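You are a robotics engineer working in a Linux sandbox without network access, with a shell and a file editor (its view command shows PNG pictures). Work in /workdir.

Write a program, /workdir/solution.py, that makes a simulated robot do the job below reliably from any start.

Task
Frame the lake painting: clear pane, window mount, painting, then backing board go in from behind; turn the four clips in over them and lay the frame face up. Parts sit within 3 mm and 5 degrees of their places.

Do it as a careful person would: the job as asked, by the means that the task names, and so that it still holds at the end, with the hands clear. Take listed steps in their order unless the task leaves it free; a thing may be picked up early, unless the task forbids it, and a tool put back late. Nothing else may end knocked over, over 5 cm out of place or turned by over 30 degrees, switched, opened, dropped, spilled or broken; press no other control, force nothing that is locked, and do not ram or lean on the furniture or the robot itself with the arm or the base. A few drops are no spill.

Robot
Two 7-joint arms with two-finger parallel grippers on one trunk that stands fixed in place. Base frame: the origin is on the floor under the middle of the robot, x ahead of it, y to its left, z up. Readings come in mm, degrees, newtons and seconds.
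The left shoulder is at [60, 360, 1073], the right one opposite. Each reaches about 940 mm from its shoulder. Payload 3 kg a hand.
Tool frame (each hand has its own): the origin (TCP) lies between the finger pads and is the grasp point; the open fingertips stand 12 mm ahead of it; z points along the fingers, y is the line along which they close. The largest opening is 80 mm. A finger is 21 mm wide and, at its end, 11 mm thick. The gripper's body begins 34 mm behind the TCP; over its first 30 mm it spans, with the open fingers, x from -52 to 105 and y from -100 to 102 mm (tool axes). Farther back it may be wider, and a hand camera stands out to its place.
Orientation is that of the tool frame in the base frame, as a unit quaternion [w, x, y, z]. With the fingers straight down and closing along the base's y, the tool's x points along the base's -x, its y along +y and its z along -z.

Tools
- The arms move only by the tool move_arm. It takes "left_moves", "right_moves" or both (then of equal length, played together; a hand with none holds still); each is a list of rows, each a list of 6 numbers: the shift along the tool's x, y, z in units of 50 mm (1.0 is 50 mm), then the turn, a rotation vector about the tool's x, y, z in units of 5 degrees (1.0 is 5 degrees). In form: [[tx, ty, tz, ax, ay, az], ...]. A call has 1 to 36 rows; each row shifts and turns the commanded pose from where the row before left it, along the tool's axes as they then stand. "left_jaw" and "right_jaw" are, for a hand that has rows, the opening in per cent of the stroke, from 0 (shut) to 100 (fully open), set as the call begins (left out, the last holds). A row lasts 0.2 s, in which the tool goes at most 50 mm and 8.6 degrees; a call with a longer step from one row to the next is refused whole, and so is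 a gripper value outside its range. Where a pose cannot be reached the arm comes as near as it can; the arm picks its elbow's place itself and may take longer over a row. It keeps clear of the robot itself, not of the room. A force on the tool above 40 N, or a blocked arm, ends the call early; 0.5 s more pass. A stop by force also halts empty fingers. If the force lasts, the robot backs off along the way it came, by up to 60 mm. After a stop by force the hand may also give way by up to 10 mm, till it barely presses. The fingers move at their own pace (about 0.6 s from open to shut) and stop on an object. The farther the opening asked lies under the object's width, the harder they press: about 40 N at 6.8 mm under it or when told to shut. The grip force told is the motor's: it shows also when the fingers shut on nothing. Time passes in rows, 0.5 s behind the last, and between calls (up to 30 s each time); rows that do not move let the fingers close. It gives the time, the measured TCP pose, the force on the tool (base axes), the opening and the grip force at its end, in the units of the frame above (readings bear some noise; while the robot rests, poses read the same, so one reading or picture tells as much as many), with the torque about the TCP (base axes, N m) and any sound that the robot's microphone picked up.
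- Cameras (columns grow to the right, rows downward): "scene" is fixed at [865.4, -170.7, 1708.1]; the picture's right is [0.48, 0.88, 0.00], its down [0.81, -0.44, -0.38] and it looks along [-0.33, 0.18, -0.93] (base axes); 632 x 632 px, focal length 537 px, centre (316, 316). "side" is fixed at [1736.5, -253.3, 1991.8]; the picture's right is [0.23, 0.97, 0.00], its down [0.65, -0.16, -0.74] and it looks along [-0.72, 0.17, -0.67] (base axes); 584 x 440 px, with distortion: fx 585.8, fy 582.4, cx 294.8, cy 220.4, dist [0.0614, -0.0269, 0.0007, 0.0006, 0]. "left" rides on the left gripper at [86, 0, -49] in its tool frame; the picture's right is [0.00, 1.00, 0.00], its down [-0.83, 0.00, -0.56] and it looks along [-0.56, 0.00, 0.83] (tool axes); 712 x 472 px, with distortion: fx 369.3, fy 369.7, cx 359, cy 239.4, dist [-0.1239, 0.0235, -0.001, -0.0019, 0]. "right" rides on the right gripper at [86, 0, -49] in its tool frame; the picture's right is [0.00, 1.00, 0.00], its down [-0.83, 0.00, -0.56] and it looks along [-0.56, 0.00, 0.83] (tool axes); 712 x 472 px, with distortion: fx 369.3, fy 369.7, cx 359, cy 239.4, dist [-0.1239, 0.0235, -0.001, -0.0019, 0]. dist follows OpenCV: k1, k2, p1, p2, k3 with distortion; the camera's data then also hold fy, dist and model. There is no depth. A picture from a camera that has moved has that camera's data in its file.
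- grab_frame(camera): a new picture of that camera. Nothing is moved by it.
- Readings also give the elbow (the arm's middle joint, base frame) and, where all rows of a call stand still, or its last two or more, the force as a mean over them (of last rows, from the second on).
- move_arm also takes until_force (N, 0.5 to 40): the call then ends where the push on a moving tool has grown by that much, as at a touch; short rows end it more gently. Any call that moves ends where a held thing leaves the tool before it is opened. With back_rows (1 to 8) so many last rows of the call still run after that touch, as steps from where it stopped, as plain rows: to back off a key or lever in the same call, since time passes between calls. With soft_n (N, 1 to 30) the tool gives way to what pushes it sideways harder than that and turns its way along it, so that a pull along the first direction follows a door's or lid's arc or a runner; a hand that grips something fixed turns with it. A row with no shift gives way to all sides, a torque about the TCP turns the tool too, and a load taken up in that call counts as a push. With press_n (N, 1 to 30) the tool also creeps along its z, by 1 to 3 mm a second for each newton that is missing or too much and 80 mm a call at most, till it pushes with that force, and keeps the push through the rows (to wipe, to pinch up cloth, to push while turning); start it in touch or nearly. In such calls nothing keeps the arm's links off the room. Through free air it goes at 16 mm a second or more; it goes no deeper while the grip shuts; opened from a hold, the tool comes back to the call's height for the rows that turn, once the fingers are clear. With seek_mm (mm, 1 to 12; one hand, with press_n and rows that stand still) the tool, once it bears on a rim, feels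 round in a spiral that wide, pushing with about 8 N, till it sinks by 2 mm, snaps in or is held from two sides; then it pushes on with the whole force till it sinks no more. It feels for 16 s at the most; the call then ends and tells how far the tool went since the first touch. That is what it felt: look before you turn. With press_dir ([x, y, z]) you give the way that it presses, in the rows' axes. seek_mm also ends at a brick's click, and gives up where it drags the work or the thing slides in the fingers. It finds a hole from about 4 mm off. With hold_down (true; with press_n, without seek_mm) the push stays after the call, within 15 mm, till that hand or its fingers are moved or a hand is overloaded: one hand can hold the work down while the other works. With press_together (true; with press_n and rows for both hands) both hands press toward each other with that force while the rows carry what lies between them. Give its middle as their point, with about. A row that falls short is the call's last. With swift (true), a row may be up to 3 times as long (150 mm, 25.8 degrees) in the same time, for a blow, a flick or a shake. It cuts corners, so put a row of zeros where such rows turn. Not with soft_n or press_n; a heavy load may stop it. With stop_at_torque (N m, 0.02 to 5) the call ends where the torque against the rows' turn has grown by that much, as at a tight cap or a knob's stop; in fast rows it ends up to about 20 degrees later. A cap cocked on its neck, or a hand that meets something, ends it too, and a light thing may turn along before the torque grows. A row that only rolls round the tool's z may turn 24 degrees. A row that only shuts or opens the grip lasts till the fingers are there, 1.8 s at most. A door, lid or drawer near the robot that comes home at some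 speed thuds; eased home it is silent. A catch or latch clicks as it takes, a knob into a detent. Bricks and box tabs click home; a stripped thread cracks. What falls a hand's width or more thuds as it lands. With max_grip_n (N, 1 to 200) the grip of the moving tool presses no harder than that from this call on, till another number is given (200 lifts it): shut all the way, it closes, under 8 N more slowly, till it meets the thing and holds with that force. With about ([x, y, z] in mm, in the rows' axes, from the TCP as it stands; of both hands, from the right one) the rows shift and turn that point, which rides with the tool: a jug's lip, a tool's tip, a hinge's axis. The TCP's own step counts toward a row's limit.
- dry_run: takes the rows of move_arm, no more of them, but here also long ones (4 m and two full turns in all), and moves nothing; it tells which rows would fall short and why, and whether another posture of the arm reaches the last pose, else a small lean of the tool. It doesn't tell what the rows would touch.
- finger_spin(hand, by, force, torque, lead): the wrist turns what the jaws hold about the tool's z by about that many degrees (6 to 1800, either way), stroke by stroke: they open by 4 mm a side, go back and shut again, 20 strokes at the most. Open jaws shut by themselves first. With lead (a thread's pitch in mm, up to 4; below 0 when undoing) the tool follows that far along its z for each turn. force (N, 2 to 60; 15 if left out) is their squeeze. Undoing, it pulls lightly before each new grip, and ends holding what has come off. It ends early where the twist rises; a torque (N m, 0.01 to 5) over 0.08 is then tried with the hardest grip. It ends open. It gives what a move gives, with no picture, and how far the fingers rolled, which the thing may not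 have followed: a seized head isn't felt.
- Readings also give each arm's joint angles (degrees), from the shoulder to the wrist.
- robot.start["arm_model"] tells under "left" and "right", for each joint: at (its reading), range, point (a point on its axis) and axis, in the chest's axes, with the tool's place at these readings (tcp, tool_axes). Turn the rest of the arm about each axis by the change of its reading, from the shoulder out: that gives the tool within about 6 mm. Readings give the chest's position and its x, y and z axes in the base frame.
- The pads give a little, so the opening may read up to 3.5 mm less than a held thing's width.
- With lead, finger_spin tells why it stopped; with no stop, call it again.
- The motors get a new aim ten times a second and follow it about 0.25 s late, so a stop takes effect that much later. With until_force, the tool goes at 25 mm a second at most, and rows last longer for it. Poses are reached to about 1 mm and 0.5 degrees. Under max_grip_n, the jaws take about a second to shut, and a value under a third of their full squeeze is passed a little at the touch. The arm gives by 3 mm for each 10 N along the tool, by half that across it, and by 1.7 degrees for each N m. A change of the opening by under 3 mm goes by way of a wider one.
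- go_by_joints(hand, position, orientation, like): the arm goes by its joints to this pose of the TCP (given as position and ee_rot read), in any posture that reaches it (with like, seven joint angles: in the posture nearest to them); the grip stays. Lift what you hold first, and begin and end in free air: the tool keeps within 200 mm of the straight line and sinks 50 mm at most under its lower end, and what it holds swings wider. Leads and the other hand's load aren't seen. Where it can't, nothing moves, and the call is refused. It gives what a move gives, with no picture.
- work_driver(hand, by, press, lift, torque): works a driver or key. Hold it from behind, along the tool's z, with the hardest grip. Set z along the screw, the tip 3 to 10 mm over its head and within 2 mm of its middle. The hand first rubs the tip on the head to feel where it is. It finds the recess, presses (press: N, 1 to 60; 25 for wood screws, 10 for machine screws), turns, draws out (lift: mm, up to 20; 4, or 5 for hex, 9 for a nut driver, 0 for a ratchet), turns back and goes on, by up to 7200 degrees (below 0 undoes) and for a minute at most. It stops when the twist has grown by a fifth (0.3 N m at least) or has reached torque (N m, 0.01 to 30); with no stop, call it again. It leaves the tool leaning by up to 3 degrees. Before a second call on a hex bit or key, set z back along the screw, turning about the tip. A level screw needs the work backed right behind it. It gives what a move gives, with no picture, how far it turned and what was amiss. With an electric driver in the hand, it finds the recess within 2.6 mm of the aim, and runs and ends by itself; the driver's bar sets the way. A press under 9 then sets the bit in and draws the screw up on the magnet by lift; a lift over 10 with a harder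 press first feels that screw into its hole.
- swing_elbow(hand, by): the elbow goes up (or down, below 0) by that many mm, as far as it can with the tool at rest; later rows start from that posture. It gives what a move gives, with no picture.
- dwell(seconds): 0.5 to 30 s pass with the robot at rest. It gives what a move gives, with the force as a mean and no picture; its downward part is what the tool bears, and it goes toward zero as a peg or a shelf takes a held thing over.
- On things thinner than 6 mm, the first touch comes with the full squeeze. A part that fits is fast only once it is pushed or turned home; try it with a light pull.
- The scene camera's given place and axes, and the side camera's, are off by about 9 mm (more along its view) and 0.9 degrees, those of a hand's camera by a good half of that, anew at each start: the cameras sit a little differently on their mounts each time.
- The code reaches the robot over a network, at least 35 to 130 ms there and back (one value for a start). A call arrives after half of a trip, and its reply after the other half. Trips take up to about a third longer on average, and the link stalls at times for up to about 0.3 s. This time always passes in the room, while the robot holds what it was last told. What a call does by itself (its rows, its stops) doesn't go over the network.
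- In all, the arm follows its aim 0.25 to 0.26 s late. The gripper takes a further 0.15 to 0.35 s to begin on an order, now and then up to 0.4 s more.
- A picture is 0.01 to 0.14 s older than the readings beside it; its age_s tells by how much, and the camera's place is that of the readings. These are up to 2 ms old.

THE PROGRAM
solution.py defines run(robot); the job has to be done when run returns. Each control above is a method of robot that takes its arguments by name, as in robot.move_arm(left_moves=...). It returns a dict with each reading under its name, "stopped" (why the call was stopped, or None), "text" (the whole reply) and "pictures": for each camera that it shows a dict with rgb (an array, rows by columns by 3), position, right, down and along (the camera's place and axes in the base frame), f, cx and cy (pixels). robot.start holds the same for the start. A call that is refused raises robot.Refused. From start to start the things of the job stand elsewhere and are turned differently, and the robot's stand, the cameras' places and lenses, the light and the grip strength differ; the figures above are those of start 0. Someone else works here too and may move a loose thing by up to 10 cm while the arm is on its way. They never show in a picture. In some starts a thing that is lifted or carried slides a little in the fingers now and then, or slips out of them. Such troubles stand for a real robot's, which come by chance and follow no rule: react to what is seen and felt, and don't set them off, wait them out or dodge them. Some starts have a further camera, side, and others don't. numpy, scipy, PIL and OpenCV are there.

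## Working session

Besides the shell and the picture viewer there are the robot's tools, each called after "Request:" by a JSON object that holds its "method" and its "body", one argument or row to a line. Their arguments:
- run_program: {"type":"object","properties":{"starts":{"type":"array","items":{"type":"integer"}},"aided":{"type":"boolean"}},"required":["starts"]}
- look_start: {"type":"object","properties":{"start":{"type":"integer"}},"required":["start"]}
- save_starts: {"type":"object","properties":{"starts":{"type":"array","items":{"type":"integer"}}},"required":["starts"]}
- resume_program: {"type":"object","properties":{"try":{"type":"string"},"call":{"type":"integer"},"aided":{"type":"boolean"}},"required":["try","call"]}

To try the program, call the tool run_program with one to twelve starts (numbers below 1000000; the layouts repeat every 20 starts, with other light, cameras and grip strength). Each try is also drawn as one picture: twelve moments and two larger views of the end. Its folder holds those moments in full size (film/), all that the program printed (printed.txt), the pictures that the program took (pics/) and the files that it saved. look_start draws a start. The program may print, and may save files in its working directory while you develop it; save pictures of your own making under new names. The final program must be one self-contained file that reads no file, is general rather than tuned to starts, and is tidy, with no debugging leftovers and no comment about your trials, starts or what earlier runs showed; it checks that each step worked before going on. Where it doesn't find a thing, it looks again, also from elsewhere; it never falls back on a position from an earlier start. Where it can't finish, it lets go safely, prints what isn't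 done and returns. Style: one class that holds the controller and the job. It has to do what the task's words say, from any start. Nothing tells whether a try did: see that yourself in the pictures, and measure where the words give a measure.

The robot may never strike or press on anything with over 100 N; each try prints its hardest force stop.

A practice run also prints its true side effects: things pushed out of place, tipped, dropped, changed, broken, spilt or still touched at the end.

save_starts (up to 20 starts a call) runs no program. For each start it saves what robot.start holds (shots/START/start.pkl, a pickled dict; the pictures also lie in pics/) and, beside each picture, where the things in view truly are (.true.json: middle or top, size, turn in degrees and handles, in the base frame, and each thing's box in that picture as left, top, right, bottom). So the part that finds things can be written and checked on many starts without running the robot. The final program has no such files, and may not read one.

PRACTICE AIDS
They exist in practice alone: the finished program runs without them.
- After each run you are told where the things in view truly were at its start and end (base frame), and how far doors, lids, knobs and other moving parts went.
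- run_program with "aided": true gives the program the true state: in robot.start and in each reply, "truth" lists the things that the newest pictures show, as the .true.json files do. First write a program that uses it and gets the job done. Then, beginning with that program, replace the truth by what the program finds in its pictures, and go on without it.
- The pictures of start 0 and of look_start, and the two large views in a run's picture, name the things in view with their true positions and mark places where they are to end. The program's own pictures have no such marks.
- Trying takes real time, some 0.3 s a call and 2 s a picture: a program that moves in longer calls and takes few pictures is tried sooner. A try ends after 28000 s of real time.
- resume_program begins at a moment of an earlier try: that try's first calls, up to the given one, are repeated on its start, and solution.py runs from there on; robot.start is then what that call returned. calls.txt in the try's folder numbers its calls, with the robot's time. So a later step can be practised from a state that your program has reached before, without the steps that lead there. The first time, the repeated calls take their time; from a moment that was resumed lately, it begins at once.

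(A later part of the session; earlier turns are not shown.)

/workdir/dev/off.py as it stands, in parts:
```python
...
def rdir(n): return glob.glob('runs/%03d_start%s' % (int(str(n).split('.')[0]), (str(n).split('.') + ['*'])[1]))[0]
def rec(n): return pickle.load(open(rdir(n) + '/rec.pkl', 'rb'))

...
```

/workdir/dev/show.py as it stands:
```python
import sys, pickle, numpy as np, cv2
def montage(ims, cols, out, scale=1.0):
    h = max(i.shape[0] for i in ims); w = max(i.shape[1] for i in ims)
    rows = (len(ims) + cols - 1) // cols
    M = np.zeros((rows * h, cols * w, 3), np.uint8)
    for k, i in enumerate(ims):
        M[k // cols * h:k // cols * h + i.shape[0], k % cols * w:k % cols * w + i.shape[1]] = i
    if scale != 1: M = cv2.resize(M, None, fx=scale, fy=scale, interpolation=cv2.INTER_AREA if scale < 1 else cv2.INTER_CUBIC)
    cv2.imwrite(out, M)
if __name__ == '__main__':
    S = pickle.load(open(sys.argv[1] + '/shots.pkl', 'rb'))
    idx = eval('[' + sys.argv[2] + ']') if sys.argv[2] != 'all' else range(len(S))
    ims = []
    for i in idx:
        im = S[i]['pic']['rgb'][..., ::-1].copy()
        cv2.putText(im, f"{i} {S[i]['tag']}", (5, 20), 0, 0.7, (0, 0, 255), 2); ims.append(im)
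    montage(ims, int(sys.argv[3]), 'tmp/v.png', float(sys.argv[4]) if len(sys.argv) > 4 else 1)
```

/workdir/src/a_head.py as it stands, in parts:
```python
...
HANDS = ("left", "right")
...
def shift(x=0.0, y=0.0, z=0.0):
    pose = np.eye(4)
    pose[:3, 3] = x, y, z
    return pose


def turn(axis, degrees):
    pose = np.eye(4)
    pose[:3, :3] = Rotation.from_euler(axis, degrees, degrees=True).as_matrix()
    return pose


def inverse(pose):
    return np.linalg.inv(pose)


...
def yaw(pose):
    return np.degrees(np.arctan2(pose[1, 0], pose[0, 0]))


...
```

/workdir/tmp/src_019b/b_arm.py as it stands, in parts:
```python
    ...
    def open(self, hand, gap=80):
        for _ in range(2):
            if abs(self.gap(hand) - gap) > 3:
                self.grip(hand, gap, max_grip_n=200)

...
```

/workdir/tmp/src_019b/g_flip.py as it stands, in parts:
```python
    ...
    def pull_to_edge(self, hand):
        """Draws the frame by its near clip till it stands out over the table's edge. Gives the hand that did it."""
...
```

```bash
cd /workdir && cat tmp/t6.py dev/off.py tmp/t7.py; ls runs/020_*52* ; cat runs/020_*52*/printed.txt; grep -h "stop move\|stop go" runs/01[789]_*/notes.txt runs/020_*/notes.txt | sed 's/^\[[0-9]*\] *//; s/[0-9.]\+/N/g' | sort | uniq -c
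```

```text
exec(open('dev/off.py').read())
R=rec(sys.argv[1]); a,b=int(sys.argv[2]),int(sys.argv[3]); hand=sys.argv[4]
F=framer(R['start']); ref=shift(*eval(sys.argv[5])[:2],760)@turn('z',eval(sys.argv[5])[2])
for k,(n,kw,o) in enumerate(R['log']):
    if isinstance(o,str): print(k+1,n,'REFUSED',o); continue
    if n not in('grab_frame','dry_run'): F.readings.update(o)
    if a<=k+1<=b and n!='grab_frame' and n!='dry_run':
        T=inverse(ref)@F.tool(hand)
        print(k+1,n,{x:(len(y) if x.endswith('moves') else y) for x,y in kw.items() if x not in('position','orientation','like')},T[:3,3].round(1),'z',T[:3,2],'F',np.array(o[hand+'_contact_force'])@ref[:3,:3],'M',np.array(o[hand+'_torque'])@ref[:3,:3],o[hand+'_finger_gap'],{x:y for x,y in o.items() if 'sound' in x}, (o['stopped'] or '')[:60])
import sys, pickle, types, numpy as np, cv2, glob, json, os, time
sys.path.insert(0, 'dev')
from show import montage
np.set_printoptions(precision=2, suppress=True, linewidth=170)
src = ''.join(open(f).read() for f in sorted(glob.glob('src/[a-z]_*.py')))
exec(compile(src, 'built', 'exec'))
def framer(start):
    return Framer(types.SimpleNamespace(start=start))
def draw(F, view, im, pose, half, col=(0, 255, 0)):
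    c = np.array([(-1, -1), (1, -1), (1, 1), (-1, 1), (-1, -1)]) * half
    P = np.vstack([np.linspace(c[i], c[i + 1], 12) for i in range(4)])
    px, ok = F.project(view, place(pose, np.c_[P, np.zeros(len(P))]))
    k = im.shape[1] / view['rgb'].shape[1]
    for p in px[ok]: cv2.circle(im, tuple(np.round(((p + .5) * k - .5) * 16).astype(int).tolist()), 16, col, -1, cv2.LINE_AA, 4)
def canvas(view, k=1):
    im = view['rgb'][..., ::-1] * (0.6 + 0.4 * view['free'][..., None])
    return cv2.resize(im.astype(np.uint8), None, fx=k, fy=k, interpolation=cv2.INTER_CUBIC)

Framer.note = lambda self, *a, show=None: print(*a) if VERBOSE else None
VERBOSE = True
def rdir(n): return glob.glob('runs/%03d_start%s' % (int(str(n).split('.')[0]), (str(n).split('.') + ['*'])[1]))[0]
def rec(n): return pickle.load(open(rdir(n) + '/rec.pkl', 'rb'))

def views(n):
    R = rec(n); F = framer(R['start']); V = []
    for k, (name, kw, o) in enumerate(R['log']):
        if isinstance(o, str): continue
        if name == 'grab_frame':
            v = F.view(kw['camera'], o['pictures'][kw['camera']]); v.update(call=k + 1, truth=o.get('truth'), readings=dict(F.readings)); V.append(v)
        elif name != 'dry_run': F.readings.update(o)
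    return F, V
def why(F, hand, way, but=None):
    W = filled([way], 30, 20)[0]; q, sp = F.solve(hand, np.array([W[0]] * 7), F.seeds(hand))
    for i in range(7):
        if sp[i] < 0: continue
        p = q[i:i + 1]; out = f'{hand} {p[0].round().astype(int)} '
        for k, w in enumerate(W):
            p2, s = F.solve(hand, w[None], p, 8); c = F.clearance(hand, p2, k > 0, but)
            if s[0] < 3 or c[0] < 3 or abs(p2 - p).max() > 70:
                m, r = F.balls(hand, p2); d = [F.room(m[:, j:j + 1], r[j:j + 1], F.obstacles(but))[0] for j in range(len(r) - 2)]
                out += f'dies {k}/{len(W)} spare {s[0]:.0f} clear {c[0]:.0f} ball {np.argmin(d)} {min(d):.0f} q {p2[0].round().astype(int)}'; break
            p = p2
        print(out)
exec(open('dev/off.py').read())
import re
def setup(n):
    F,V=views(n); N=open(rdir(n)+'/notes.txt').read()
    for h in HANDS:
        l=[x for x in N.splitlines() if 'adjust '+h in x][-1]
        v=[float(x) for x in re.findall(r'-?\d+\.?\d*(?:e-?\d+)?',l.split(h)[1])]
        F.mounts[h]=shift(*v[:3])@turn('xyz',v[3:6]); F.frame=shift(*v[11:14])@turn('z',v[14])
    return F,{v['call']:v for v in V}
if __name__=='__main__':
  F,V=setup('18.25')
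  for c in (50,53,61,64,81):
    g=(shift(710,-190,760)@turn('z',-47) if c<60 else shift(352,187,760)@turn('z',-79)); F.sight_block(V[c],g)
  for n,cs in (('18.26',(92,95)),('18.30',(95,98)),('18.34',(91,94)),('17.36',(93,96))):
    F,V=setup(n); hold=shift(y=SHEET[1])@F.pinch(34,0,180,4.5); print(n,F.frame[:3,3])
    for c in cs:
        F.readings=V[c]['readings']; F.snap=lambda h:V[c]; t=time.time(); hold=F.watch('left',hold,30 if c==cs[0] else 8); print(time.time()-t)
calls.txt
film
film.png
notes.txt
pics
printed.txt
rec.pkl
shows.pkl
solution.py
Stopped: the left hand did not get where it was sent (None).
Not done: the clear pane is not in the frame; the window mount is not in the frame; the painting is not in the frame; the backing board is not in the frame; the clips are not all turned in; the frame does not lie face up.
    195 stop move_arm: stopped in row N (left hand): the force on the tool changed by as much as was asked; the commanded pose now l
     15 stop move_arm: stopped in row N (left hand): the force on the tool changed by as much as was asked; the commanded pose now li
      4 stop move_arm: stopped in row N (left hand): the held thing left the tool; the commanded pose is now the measured one
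    142 stop move_arm: stopped in row N (right hand): the force on the tool changed by as much as was asked; the commanded pose now 
      6 stop move_arm: stopped in row N (right hand): the force on the tool changed by as much as was asked; the commanded pose now l
```

```bash
cd /workdir && cat > tmp/t12.py <<'EOF'
exec(open('dev/off.py').read())
import re
n,key,hand,cnt=sys.argv[1],sys.argv[2],sys.argv[3],int(sys.argv[4])
R=rec(n); N=open(rdir(n)+'/notes.txt').read().splitlines()
l=[x for x in N if key in x][0]; a=int(re.match(r'\[(\d+)',l)[1]); print(n,l[:100])
for k,(nm,kw,o) in enumerate(R['log']):
    if a<=k+1<=a+cnt and nm not in('grab_frame','dry_run') and not isinstance(o,str) and (hand+'_moves' in kw or nm=='dwell'):
        print(' ',k+1,nm[:5],len(kw.get(hand+'_moves',[])),'t%.1f'%o['clock'],np.round(o[hand+'_position']),'F',o[hand+'_contact_force'],'M',o[hand+'_torque'],'gap',o[hand+'_finger_gap'],o[hand+'_grasp_force'],(o['stopped'] or '')[:50], re.findall(r'(?i)sound.*',o['text'])[:1])
for x in N:
    m=re.match(r'\[(\d+)',x)
    if m and a<=int(m[1])<=a+cnt and 'sheet' in x: print('   ',x)
EOF
python3 tmp/t12.py 17.22 'picked clear' left 3; python3 tmp/t12.py 18.31 'picked painting' left 4; python3 tmp/t12.py 19.51 'picked painting' left 4;python3 tmp/t12.py 20.52 'picked clear' left 12; python3 tmp/t12.py 18.21 'picked painting' left 10;  python3 tmp/t12.py 19.46 'picked window' left 10; python3 tmp/t12.py 20.43 'frame gripped' left 5;  python3 tmp/t12.py 20.58 'frame gripped' left 8
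```

```text
17.22 [86 t=126] picked clear pane left (34, 0, 180) 1.10 36.20
  86 move_ 1 t126.2 [433. 132. 888.] F [-0.5, -0.9, -0.5] M [-0.04, 0.05, 0.03] gap 1.1 36.2  []
  87 move_ 4 t127.6 [433. 131. 925.] F [0.1, -1.0, 0.3] M [-0.01, 0.0, 0.0] gap 0.0 28.4  []
  88 move_ 16 t128.3 [433. 132. 925.] F [0.0, 0.0, 0.5] M [0.02, 0.01, -0.01] gap 0.0 27.7 stopped in row 1 (left hand): the held thing left  []
  89 move_ 2 t129.3 [432. 133. 979.] F [0.6, 0.1, -0.2] M [0.0, 0.03, -0.02] gap 0.0 28.1  []
18.31 [175 t=247] picked painting left (34, 0, 180) 0.90 43.90
  175 move_ 1 t246.7 [435. 169. 888.] F [0.4, 0.6, -0.2] M [0.01, -0.05, -0.05] gap 0.9 43.9  []
  176 move_ 4 t248.0 [434. 169. 925.] F [-0.6, -0.1, 0.0] M [0.0, 0.04, -0.04] gap 0.4 44.5  []
  177 move_ 16 t251.8 [ 517. -105.  914.] F [3.8, -3.0, 13.1] M [0.09, 0.25, -0.04] gap 0.5 44.0  []
  178 move_ 1 t252.5 [ 514. -104.  911.] F [5.0, -2.7, 20.9] M [0.11, 0.14, -0.06] gap 0.5 44.2  []
  179 move_ 1 t253.3 [ 514. -103.  909.] F [8.2, -5.4, 27.1] M [0.12, 0.07, -0.05] gap 0.5 43.9  []
19.51 [169 t=249] picked painting left (34, 0, 180) 1.50 22.10
  169 move_ 1 t249.2 [435. 171. 882.] F [-0.1, 0.6, -0.3] M [-0.01, -0.01, 0.03] gap 1.5 22.1  []
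  170 move_ 7 t251.2 [435. 169. 960.] F [-0.7, -0.9, -0.7] M [0.0, 0.03, -0.02] gap 1.0 22.0  []
  171 move_ 16 t253.0 [472.  79. 955.] F [0.6, -1.6, -0.5] M [0.09, 0.03, 0.02] gap 0.1 17.3 stopped in row 7 (left hand): the held thing left  []
  172 dwell 0 t254.1 [471.  81. 956.] F [0.4, -0.1, 0.1] M [-0.04, -0.02, -0.03] gap 0.1 16.8  []
20.52 [88 t=126] picked clear pane left (34, 0, 180, 17.0) 1.10 40.50
  88 move_ 1 t126.4 [531. 113. 876.] F [0.6, 0.5, 0.6] M [-0.01, -0.06, -0.04] gap 1.1 40.5  []
  89 move_ 7 t128.4 [530. 114. 954.] F [0.0, 0.0, -0.4] M [-0.03, 0.0, 0.02] gap 1.1 40.1  []
  90 move_ 19 t132.7 [690. -84. 914.] F [-1.4, -0.3, 1.4] M [0.15, 0.03, 0.13] gap 0.9 40.2  []
  94 dwell 0 t141.2 [691. -83. 914.] F [0.5, 0.6, 0.0] M [0.11, 0.02, 0.07] gap 0.8 40.5  []
  96 move_ 16 t144.0 [720. -90. 911.] F [-1.1, -0.4, 2.6] M [0.28, 0.11, 0.17] gap 0.8 40.0  []
  97 move_ 24 t145.1 [720. -89. 907.] F [0.2, 0.2, 0.0] M [0.27, -0.08, 0.07] gap 0.9 39.7 stopped in row 3 (left hand): the force on the too []
  98 move_ 1 t146.3 [721. -91. 907.] F [0.1, 0.3, 0.0] M [0.01, 0.02, 0.0] gap 20.9 0.1  []
  99 move_ 5 t148.3 [ 706. -107.  940.] F [0.2, -0.2, -0.4] M [0.01, -0.02, -0.01] gap 20.9 0.1  []
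  100 move_ 2 t149.1 [ 706. -107.  940.] F [0.4, -0.2, -0.2] M [0.04, -0.03, -0.01] gap 20.9 0.0  []
    [95 t=141] sheet [ 29.55 -35.62] 29.65 0.73 25 0.93 #18
18.21 [189 t=284] picked painting left (34, 0, 180) 1.40 31.40
  189 move_ 1 t284.3 [773. 220. 890.] F [0.2, -0.1, 0.8] M [0.0, -0.05, -0.02] gap 1.4 31.4  []
  190 move_ 3 t285.5 [775. 220. 924.] F [-0.7, 0.9, -0.7] M [-0.01, 0.01, 0.03] gap 1.4 31.1  []
  191 move_ 16 t289.5 [734. -32. 904.] F [-0.4, -0.4, 0.2] M [0.02, 0.06, 0.04] gap 0.8 31.0  []
  197 dwell 0 t301.6 [734. -32. 904.] F [0.6, 0.2, -0.2] M [-0.02, 0.0, 0.01] gap 0.8 30.9  []
  199 move_ 4 t303.3 [760. -35. 889.] F [0.8, -0.2, -0.7] M [-0.03, 0.03, 0.03] gap 0.8 31.1  []
    [198 t=302] sheet [  7.92 -12.14] 8.53 0.81 34 0.97 #29
19.46 [126 t=183] picked window mount right (34, 0, 180) 1.00 28.30
  131 move_ 1 t195.2 [623.  74. 975.] F [0.0, 0.0, -0.5] M [-0.01, 0.0, -0.01] gap 80.0 0.0  []
  132 dwell 0 t196.2 [623.  74. 975.] F [0.4, 0.2, 0.1] M [0.0, 0.01, 0.02] gap 80.0 0.1  []
  135 dwell 0 t200.3 [623.  74. 975.] F [-0.4, 0.4, -0.1] M [-0.02, -0.01, 0.02] gap 80.0 0.1  []
    [133 t=196] sheet [ 10.25 -17.65] 12.61 0.80 35 1.00 #23
    [136 t=200] sheet [-0.02  0.03] -0.05 0.97 38 0.97 #25
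20.43 [378 t=588] frame gripped 17.50 43.10 [0.5, -0.1, -0.8]
  378 move_ 1 t587.6 [ 478. -154.  871.] F [0.5, -0.1, -0.8] M [0.21, 0.12, -0.12] gap 17.5 43.1  []
  379 move_ 11 t590.4 [ 511. -115.  910.] F [-1.5, -1.5, 2.9] M [0.15, -0.08, 0.02] gap 17.4 42.9  []
  380 move_ 36 t595.9 [585. -60. 957.] F [0.5, 0.0, -0.1] M [0.02, 0.0, 0.03] gap 0.0 30.2 stopped in row 25 (left hand): the held thing left []
  381 dwell 0 t596.9 [585. -60. 957.] F [0.1, 0.2, -0.4] M [0.02, -0.02, 0.0] gap 0.0 29.4  []
  383 dwell 0 t598.0 [585. -60. 957.] F [0.9, 0.7, -0.1] M [0.04, -0.03, -0.03] gap 0.0 29.9  []
20.58 [362 t=592] frame gripped 17.30 42.80 [0.2, -0.8, 0.4]
  362 move_ 1 t592.4 [ 505. -175.  871.] F [0.2, -0.8, 0.4] M [0.22, 0.04, -0.13] gap 17.3 42.8  []
  363 move_ 11 t595.2 [ 538. -139.  911.] F [1.1, -1.7, 4.9] M [0.6, -0.04, -0.05] gap 17.3 43.0  []
  364 move_ 36 t603.1 [ 619. -104.  953.] F [-0.1, 0.2, -3.1] M [0.01, -0.08, 0.02] gap 17.2 42.8  []
  365 move_ 13 t606.5 [ 603. -127.  927.] F [0.0, 0.3, -3.1] M [-0.11, 0.05, 0.0] gap 17.2 43.2  []
  366 move_ 11 t608.5 [ 602. -128.  917.] F [-0.3, -0.2, -3.6] M [-0.14, 0.09, 0.0] gap 17.2 43.2 stopped in row 7 (left hand): the force on the too []
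  367 move_ 6 t610.4 [ 571. -161.  882.] F [-0.8, -2.7, 2.7] M [0.22, -0.17, -0.01] gap 17.2 43.3  []
  368 move_ 14 t613.5 [ 550. -182.  813.] F [1.1, 0.6, 0.4] M [0.04, 0.04, 0.04] gap 10.7 0.0 stopped in row 13 (left hand): the held thing left []
  369 move_ 1 t614.8 [ 547. -186.  796.] F [-0.2, -0.4, -0.3] M [0.0, 0.01, -0.02] gap 17.7 0.1  []
  370 move_ 10 t617.3 [ 531. -202.  795.] F [0.1, 0.1, -1.0] M [0.0, -0.01, 0.01] gap 17.7 0.1  []
```

```bash
cd /workdir
cat > tmp/lay.py <<'EOF'
exec(open('dev/off.py').read())
import re
L={}
for d in sorted(glob.glob('runs/01[89]_*')+glob.glob('runs/020_*')):
    n=int(d.split('start')[1])%20; N=open(d+'/notes.txt').read().splitlines()
    num=lambda s:[float(x) for x in re.findall(r'-?\d+\.?\d*(?:e-?\d+)?',s)]
    try:
        v=num([x for x in N if 'adjust right' in x][-1].split('right')[1]); fr=shift(*v[11:14])@turn('z',v[14])
        k=[i for i,x in enumerate(N) if '] slots' in x][0]; B={}
        for h in HANDS:
            w=num([x for x in N[:k] if 'block '+h in x][-1].split(h)[1]); b=shift(w[0],w[1],fr[2,3])@turn('z',w[3]); B[h]=b@turn('z',180*(b[:3,1]@fr[:3,1]<0))
        e=[x for x in N if '] edge' in x]; e=num(e[-1].split('edge')[1]) if e else None
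        if n not in L or e: L[n]=dict(frame=fr,blocks=B,edge=e,slots=eval(N[k].split('slots ')[1]),run=d)
    except Exception as ex: pass
pickle.dump(L,open('tmp/layouts.pkl','wb'))
for n in sorted(L):
    l=L[n]; fr=l['frame']; s='%2d frame %4.0f %4.0f z%4.0f yaw %4.0f '%(n,*fr[:3,3],yaw(fr)+90)
    for h in HANDS: r=inverse(fr)@l['blocks'][h]; s+='| %s %4.0f %4.0f %3.0f '%(h[0],*r[:2,3],yaw(r))
    if l['edge']: s+='| edge %4.0f %3.0f'%(l['edge'][1],l['edge'][2]-yaw(fr))
    print(s,''.join(v[0][0]+'nf'[v[1]>0] for v in l['slots'].values()))
EOF
python3 tmp/lay.py; python3 - <<'EOF'
import json,glob
f=sorted(glob.glob('/workdir/shots/0/*scene*.true.json')+glob.glob('/workdir/shots/0/pics/*scene*.true.json'))
print(f); print(open(f[0]).read()[:2500])
EOF
```

```text
 0 frame  673   25 z 760 yaw   45 | l -247    6   2 | r  228  -11   1 | edge -136   1 lnrnlfrf
 1 frame  780    2 z 760 yaw   -2 | l -253  -35  -2 | r  244  -34  38 | edge -193   2 lnrnlfrf
 2 frame  553  -68 z 760 yaw   46 | l -259   83  -1 | r  224   28 -34 | edge -132  -1 lnrnlfrf
 3 frame  578  -64 z 760 yaw   51 | l -223   37  -1 | r  242  -20  -3 | edge -155  -6 lnrnlfrf
 4 frame  712   41 z 760 yaw   43 | l -262    6   4 | r  239  -33  -9  lnrnlfrf
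 5 frame  583   28 z 760 yaw   41 | l -283  -91 -30 | r  248  -47   2 | edge -172   5 lnrnlfrf
 6 frame  568  -27 z 760 yaw   49 | l -223   83 -37 | r  281  -14  18 | edge -126  -4 lnrnlfrf
 7 frame  566   32 z 760 yaw   54 | l -250   67 -18 | r  254  -98   3 | edge -161  -9 lnrnlfrf
 8 frame  534  -56 z 760 yaw   43 | l -274   10  -5 | r  259   37  33 | edge -129   3 lnrnlfrf
 9 frame  610  -67 z 760 yaw   42 | l -228    9  34 | r  312  -15   7 | edge -126   3 lnrnlfrf
10 frame  682   -8 z 760 yaw   43 | l -234   35  -5 | r  286  -87   4 | edge -168   2 lnrnlfrf
11 frame  515  -45 z 760 yaw   52 | l -234  103 -10 | r  271  -30 -21 | edge -118  -7 lnrnlfrf
12 frame  695  -31 z 760 yaw   44 | l -234   21 -34 | r  237    0  -4 | edge -159   2 lnrnlfrf
13 frame  565 -118 z 760 yaw   44 | l -243   -7  16 | r  225   33  34 | edge -109   1 lnrnlfrf
14 frame  589   44 z 760 yaw   50 | l -236   65 -21 | r  251  -62 -19 | edge -140  -5 lnrnlfrf
15 frame  591  -27 z 760 yaw   38 | l -259   12   6 | r  241   48 -23 | edge -140   7 lnrnlfrf
16 frame  518   58 z 760 yaw    2 | l -239   32  19 | r  274   55 -22 | edge -111  -2 lnrnlfrf
17 frame  630   41 z 760 yaw   40 | l -260  -49  23 | r  232   20  14 | edge -164   6 lnrnlfrf
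18 frame  604 -106 z 760 yaw   47 | l -304   76   5 | r  226  -32 -11 | edge -144  -1 lnrnlfrf
19 frame  632  -70 z 760 yaw   33 | l -242 -107  -4 | r  236   35  22 | edge -136  13 lnrnlfrf
['/workdir/shots/0/pics/000_scene.true.json']
{"time_s": 0.0, "things": [{"name": "picture frame", "centre": [673.0, 25.0, 769.0], "size": [222.0, 171.0, 18.0], "yaw": -45.0, "tilt": 180, "foot_top_z": [760.0, 778.0], "box": [306, 319, 430, 462]}, {"name": "clear pane", "centre": [491.0, 190.0, 829.0], "size": [178.0, 127.0, 2.0], "yaw": -43.0, "tilt": 86, "foot_top_z": [766.0, 893.0], "box": [384, 197, 416, 310]}, {"name": "window mount", "centre": [813.0, -158.0, 829.0], "size": [178.0, 127.0, 2.0], "yaw": -44.0, "tilt": 86, "foot_top_z": [766.0, 893.0], "box": [299, 446, 335, 573]}, {"name": "lake painting", "centre": [521.0, 223.0, 829.0], "size": [178.0, 127.0, 2.0], "yaw": -43.0, "tilt": 86, "foot_top_z": [766.0, 893.0], "box": [406, 202, 440, 315]}, {"name": "backing board", "centre": [843.0, -126.0, 829.0], "size": [178.0, 127.0, 3.0], "yaw": -44.0, "tilt": 87, "foot_top_z": [766.0, 893.0], "box": [326, 454, 364, 582]}, {"name": "kitchen scale tare button", "centre": [650.0, 289.0, 779.0], "handles": [[650.0, 289.0, 781.0]], "moves": "slides", "axis": [0.0, 0.0, -1.0], "now": -0.0, "shut_open": [0.0, 2.0], "box": [480, 307, 490, 316]}, {"name": "slotted block", "centre": [503.0, 204.0, 771.0], "size": [130.0, 88.0, 22.0], "yaw": -43.0, "tilt": 0, "foot_top_z": [760.0, 782.0], "box": [376, 236, 434, 308]}, {"name": "kitchen scale", "centre": [672.0, 389.0, 769.0], "size": [170.0, 220.0, 18.0], "yaw": -45.0, "tilt": 0, "foot_top_z": [760.0, 778.0], "box": [471, 249, 596, 352]}, {"name": "sponge", "centre": [728.0, 271.0, 776.0], "corners": [[745.0, 322.0, 763.0], [674.0, 268.0,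 763.0], [710.0, 221.0, 763.0], [781.0, 274.0, 777.0]], "top_z": 792.0, "box": [470, 324, 533, 377]}, {"name": "left frame clip", "centre": [599.0, 93.0, 782.0], "moves": "turns", "axis": [0.0, 0.0, 1.0], "pivot": [602.0, 96.0, 778.0], "now": 0.0, "shut_open": [0.0, 90.0], "box": [372, 331, 388, 339]}, {"name": "front frame clip", "centre": [723.0, 81.0, 782.0], "moves": "turns", "axis": [0.0, 0.0, 1.0], "pivot": [726.0, 78.0, 778.0], "now": 0.0, "shut_open": [0.0, 90.0], "box": [408, 386, 416, 402]}, {"name": "back frame clip", "centre": [623.0, -31.0, 782.0], "moves": "turns", "axis": [0.0, 0.0, 1.0], "pivot": [620.0, -28.0, 778.0], "now": 0.0, "shut_open": [0.0, 90.0], "box": [325, 370, 333, 386]}, {"name": "eraser", "centre": [810.0, 202.0, 766.0], "size": [62.0, 22.0, 12.0], "yaw": -20.0, "tilt": 0, "foot_top_z": [760.0, 772.0], "box": [483, 390, 506, 426]}, {"name": "water mister trigger", "centre": [807.0, 603.0, 94
```

View /workdir/start0/pics/000_scene.png

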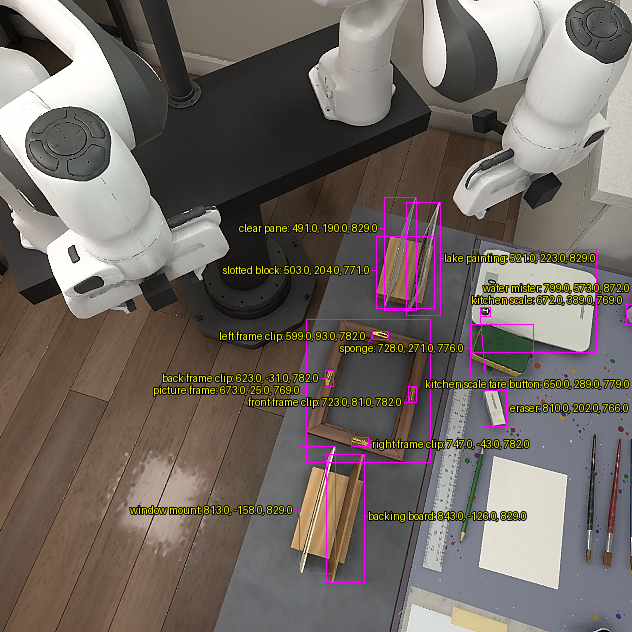

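```bash
cd /workdir && grep -n "picked painting" -A8 runs/020_start44/notes.txt | cut -c1-150; python3 tmp/t6.py 20.44 180 200 left '(712,41,-47)' | cut -c1-210
cat > tmp/jumps.py <<'EOF'
import glob,re,numpy as np
for d in sorted(glob.glob('runs/01[789]_*')+glob.glob('runs/020_*')):
    N=open(d+'/notes.txt').read().splitlines(); last={}; out=[]
    for l in N:
        if '] edge' in l: break
        m=re.match(r'\[(\d+).*\] (frame|block) (left|right) \[(.*?)\] (.*) #',l)
        if m and float(m[5].split()[-1])>0.78:
            p=np.array([float(x) for x in m[4].split()]); k=m[2]+(m[3] if m[2]=='block' else '')
            if k in last and np.linalg.norm((p-last[k])[:2])>18: out.append((m[1],k,(p-last[k])[:2].round()))
            last[k]=p
    if out: print(d,out)
EOF
python3 tmp/jumps.py
```

```text
91:[178 t=290] picked painting left (-34, 0, 180, 25.0) 1.40 25.90
92-[179 t=292] lifted 1.40
93-[180 t=296] reach 288 [('right', 287, 70), ('right', 287, 73), ('right', 287, 81), ('right', 214, 85), ('right', 180, 85)]
94-[183 t=306] observe [200  20 380] 0.18 0.00
95-[186 t=308] sheet [-1.01  0.21] 0.10 0.79 25 0.81 #28
96-[186 t=308] frame right [713.32  42.65 777.99] -46.83 34 1.00 #29
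97-[189 t=313] sheet [0.45 1.03] 0.07 0.92 27 0.93 #30
98-[189 t=313] frame right [713.35  42.56 778.12] -46.83 38 1.00 #31
99-[198 t=330] reach 8 [('right', 3, 12), ('right', 2, 12), ('right', 0, 12), ('right', 1, 13), ('right', 3, 13)]
180 move_arm {'left_moves': 16} [-33.7 -33.2 145.5] z [ 0.    0.58 -0.81] F [-0.5   0.19 -0.5 ] M [-0.01  0.04  0.  ] 1.4 {} 
181 go_by_joints {'hand': 'right'} [-33.7 -32.9 145.4] z [ 0.    0.58 -0.81] F [0.77 0.24 0.  ] M [-0.03  0.01  0.01] 1.4 {} 
182 go_by_joints {'hand': 'right'} [-34.  -32.7 145.5] z [ 0.    0.58 -0.81] F [ 0.87 -0.54  0.2 ] M [0.   0.   0.03] 1.4 {} 
183 go_by_joints {'hand': 'right'} [-34.  -33.  145.6] z [ 0.    0.58 -0.81] F [ 0.05  0.5  -0.7 ] M [-0.02 -0.01  0.02] 1.4 {} 
184 move_arm {'right_moves': 1, 'right_jaw': 100.0, 'max_grip_n': 200} [-33.9 -33.1 145.6] z [ 0.    0.58 -0.81] F [ 0.28  0.15 -0.8 ] M [-0.03 -0.03  0.  ] 1.4 {} 
185 dwell {'seconds': 0.5} [-33.8 -33.2 145.6] z [ 0.    0.58 -0.81] F [-0.66  0.61  0.1 ] M [-0.01  0.01 -0.01] 1.4 {} 
187 move_arm {'left_moves': 5} [-33.9  -2.8 107.8] z [-0.    0.57 -0.82] F [ 0.3  -0.56  0.1 ] M [-0.03 -0.04  0.  ] 1.4 {} 
188 dwell {'seconds': 0.5} [-33.9  -3.  108.1] z [ 0.    0.57 -0.82] F [ 0.72 -0.26 -0.6 ] M [ 0.02  0.01 -0.01] 1.4 {} 
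190 move_arm {'left_moves': 2} [-34.1  -2.7 102.3] z [ 0.    0.57 -0.82] F [-0.29  0.13  0.3 ] M [ 0.01  0.01 -0.01] 1.4 {} 
191 move_arm {'left_moves': 4, 'until_force': 2.5} [-32.6  -3.7  96.6] z [-0.01  0.57 -0.82] F [0.17 1.21 0.7 ] M [0.01 0.05 0.01] 1.4 {} 
192 move_arm {'left_moves': 1} [-33.   -4.1  96.1] z [-0.    0.57 -0.82] F [ 0.66 -0.61  1.4 ] M [0.06 0.05 0.01] 1.4 {} 
193 move_arm {'left_moves': 4} [-33.1   8.   96.4] z [-0.01  0.56 -0.83] F [-0.07 -2.12  5.1 ] M [ 0.14 -0.17 -0.04] 1.4 {} 
194 move_arm {'left_moves': 1, 'left_jaw': 10.0} [-33.5   8.2  96.4] z [-0.    0.56 -0.83] F [ 0.21 -0.06 -0.6 ] M [0.01 0.   0.02] 9.0 {} 
195 move_arm {'left_moves': 1, 'left_jaw': 30.0} [-34.4   3.1 115.6] z [-0.01  0.57 -0.82] F [-0.86  0.39 -0.2 ] M [-0.02 -0.02  0.04] 24.1 {} 
196 move_arm {'left_moves': 18} [-34.4 -55.7  43.8] z [-0.    0.57 -0.82] F [0.2  0.36 0.1 ] M [-0.01 -0.01 -0.03] 24.1 {} 
197 move_arm {'left_moves': 6} [-33.1 -62.8  45.9] z [ 0.    0.58 -0.82] F [ 0.48  0.37 -0.6 ] M [ 0.04 -0.01 -0.02] 24.1 {} 
198 move_arm {'left_moves': 2} [-35.  -72.9 104.1] z [ 0.    0.57 -0.82] F [-0.23  0.49 -0.2 ] M [-0.03 -0.02  0.02] 24.1 {} 
199 go_by_joints {'hand': 'right'} [-34.5 -73.1 104.1] z [ 0.    0.57 -0.82] F [ 0.55  0.44 -0.1 ] M [-0.03  0.04  0.  ] 24.1 {} 
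200 go_by_joints {'hand': 'right'} [-34.4 -73.4 104.1] z [ 0.    0.57 -0.82] F [-0.34 -0.51  1.1 ] M [0.01 0.01 0.  ] 24.1 {} 
runs/018_start26 [('30', 'frame', array([ 9., 16.]))]
runs/018_start28 [('16', 'frame', array([20.,  1.]))]
runs/020_start52 [('95', 'frame', array([130., -38.]))]
```

```bash
cd /workdir && grep -n "picked window" -A26 runs/020_start61/notes.txt | grep -v reach | cut -c1-150; python3 tmp/t6.py 20.61 148 160 right '(780,2,-92)' | cut -c1-210; grep "picked painting" -A22 runs/020_start44/notes.txt | tail -13| grep -v reach | cut -c1-150
```

```text
73:[137 t=208] picked window mount right (-34, 0, 0, 17.0) 1.30 44.00
74-[138 t=210] lifted 1.30
76-[142 t=224] observe [-200  130  255] 0.00 0.00
77-[145 t=226] sheet [0.86 1.2 ] -0.46 0.95 34 0.97 #23
78-[145 t=226] frame left [781.34   2.2  777.55] -92.37 34 0.94 #24
79-[148 t=230] sheet [-0.72  0.48] -0.09 0.99 30 1.00 #25
80-[148 t=230] frame left [781.51   2.18 777.71] -92.37 31 0.94 #26
81-[151]    stop move_arm: stopped in row 5 (right hand): the force on the tool changed by as much as was asked; the commanded pose now l
84-[168]    stop move_arm: stopped in row 9 (right hand): the force on the tool changed by as much as was asked; the commanded pose now l
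85-[168 t=262] probe right 7.46 [0.3, 1.0, 0.9]
87-[174]    stop move_arm: stopped in row 8 (right hand): the force on the tool changed by as much as was asked; the commanded pose now l
88-[174 t=270] probe right 7.80 [0.7, 0.1, -0.2]
90-[180 t=278] frame right [792.33   0.96 778.67] -92.96 52 1.00 #27
92-[185]    stop move_arm: stopped in row 11 (right hand): the force on the tool changed by as much as was asked; the commanded pose now 
93-[185 t=288] probe right -0.14 [-0.8, 0.1, 1.0]
95-[191]    stop move_arm: stopped in row 11 (right hand): the force on the tool changed by as much as was asked; the commanded pose now 
96-[191 t=296] probe right 0.20 [-0.3, 0.9, 0.3]
99-[201 t=311] stands [0. 0. 0. 0. 0. 0. 0. 0. 1. 1. 1. 1. 1. 1. 1. 1. 1.] [0.4 0.4 0.4 0.4 1.  1.  1.  1.  1.  1.  1.  1.  1.  1.  1.  1.  1. ] #28
149 move_arm {'right_moves': 2} [-34.8 -10.2 106.8] z [ 0.01  0.57 -0.82] F [-0.7  -0.02  0.2 ] M [ 0.02 -0.02 -0.01] 1.3 {} 
150 move_arm {'right_moves': 1} [-34.3  -8.4 109.2] z [ 0.01  0.57 -0.82] F [-0.41  0.19 -0.7 ] M [0.01 0.02 0.02] 1.3 {} 
151 move_arm {'right_moves': 5, 'until_force': 2.5} [-34.7  -7.9 100.7] z [ 0.01  0.57 -0.82] F [-0.49 -0.32  0.3 ] M [0.05 0.03 0.02] 1.3 {} stopped in row 5 (right hand): the force on the tool changed
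152 move_arm {'right_moves': 1} [-34.3  -7.7 100.7] z [ 0.01  0.57 -0.82] F [-0.88 -0.63  2.  ] M [0.06 0.05 0.02] 1.3 {} 
153 move_arm {'right_moves': 1} [-34.1  -7.9 100.4] z [ 0.01  0.57 -0.82] F [-0.74 -1.63  2.9 ] M [ 0.09 -0.01  0.  ] 1.3 {} 
154 move_arm {'right_moves': 1} [-34.2  -8.  100.2] z [ 0.01  0.57 -0.82] F [-0.05 -1.4   4.5 ] M [ 0.11 -0.03 -0.05] 1.3 {} 
155 move_arm {'right_moves': 1} [-34.3  -8.5  99.8] z [ 0.01  0.57 -0.82] F [-0.39 -0.21  4.2 ] M [ 0.19 -0.04 -0.03] 1.3 {} 
156 move_arm {'right_moves': 4} [-34.6   2.7 100. ] z [ 0.02  0.57 -0.82] F [-0.94 -1.73  6.  ] M [ 0.2   0.05 -0.04] 1.3 {} 
157 move_arm {'right_moves': 1, 'right_jaw': 10.0} [-34.1   2.9 100.1] z [ 0.01  0.57 -0.82] F [0.77 0.83 0.9 ] M [-0.01  0.02  0.02] 8.6 {} 
158 move_arm {'right_moves': 1, 'right_jaw': 30.0} [-34.1   1.4 111.3] z [ 0.    0.57 -0.82] F [ 0.   0.  -1.1] M [ 0.01 -0.02  0.05] 24.5 {} 
159 move_arm {'right_moves': 18} [-34.4 -53.3  44.6] z [ 0.    0.57 -0.82] F [ 0.79  0.33 -0.8 ] M [-0.01  0.01  0.  ] 24.5 {} 
160 move_arm {'right_moves': 7} [-36.  -62.9  45.9] z [ 0.    0.58 -0.82] F [-0.62  0.58  0.2 ] M [0.   0.   0.02] 24.5 {} 
[204]    stop move_arm: stopped in row 9 (left hand): the force on the tool changed by as much as was asked; the commanded pose now li
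[204 t=341] probe left 5.60 [0.8, -0.5, 0.7]
[210]    stop move_arm: stopped in row 9 (left hand): the force on the tool changed by as much as was asked; the commanded pose now li
[210 t=349] probe left 5.50 [-0.1, 1.0, 0.7]
[216 t=358] frame left [721.48  48.99 777.45] -47.07 54 1.00 #32
[220]    stop move_arm: stopped in row 9 (left hand): the force on the tool changed by as much as was asked; the commanded pose now li
[220 t=365] probe left 5.00 [0.2, -0.3, -0.3]
[226]    stop move_arm: stopped in row 9 (left hand): the force on the tool changed by as much as was asked; the commanded pose now li
[226 t=374] probe left 5.00 [-0.3, 0.0, -0.2]
```

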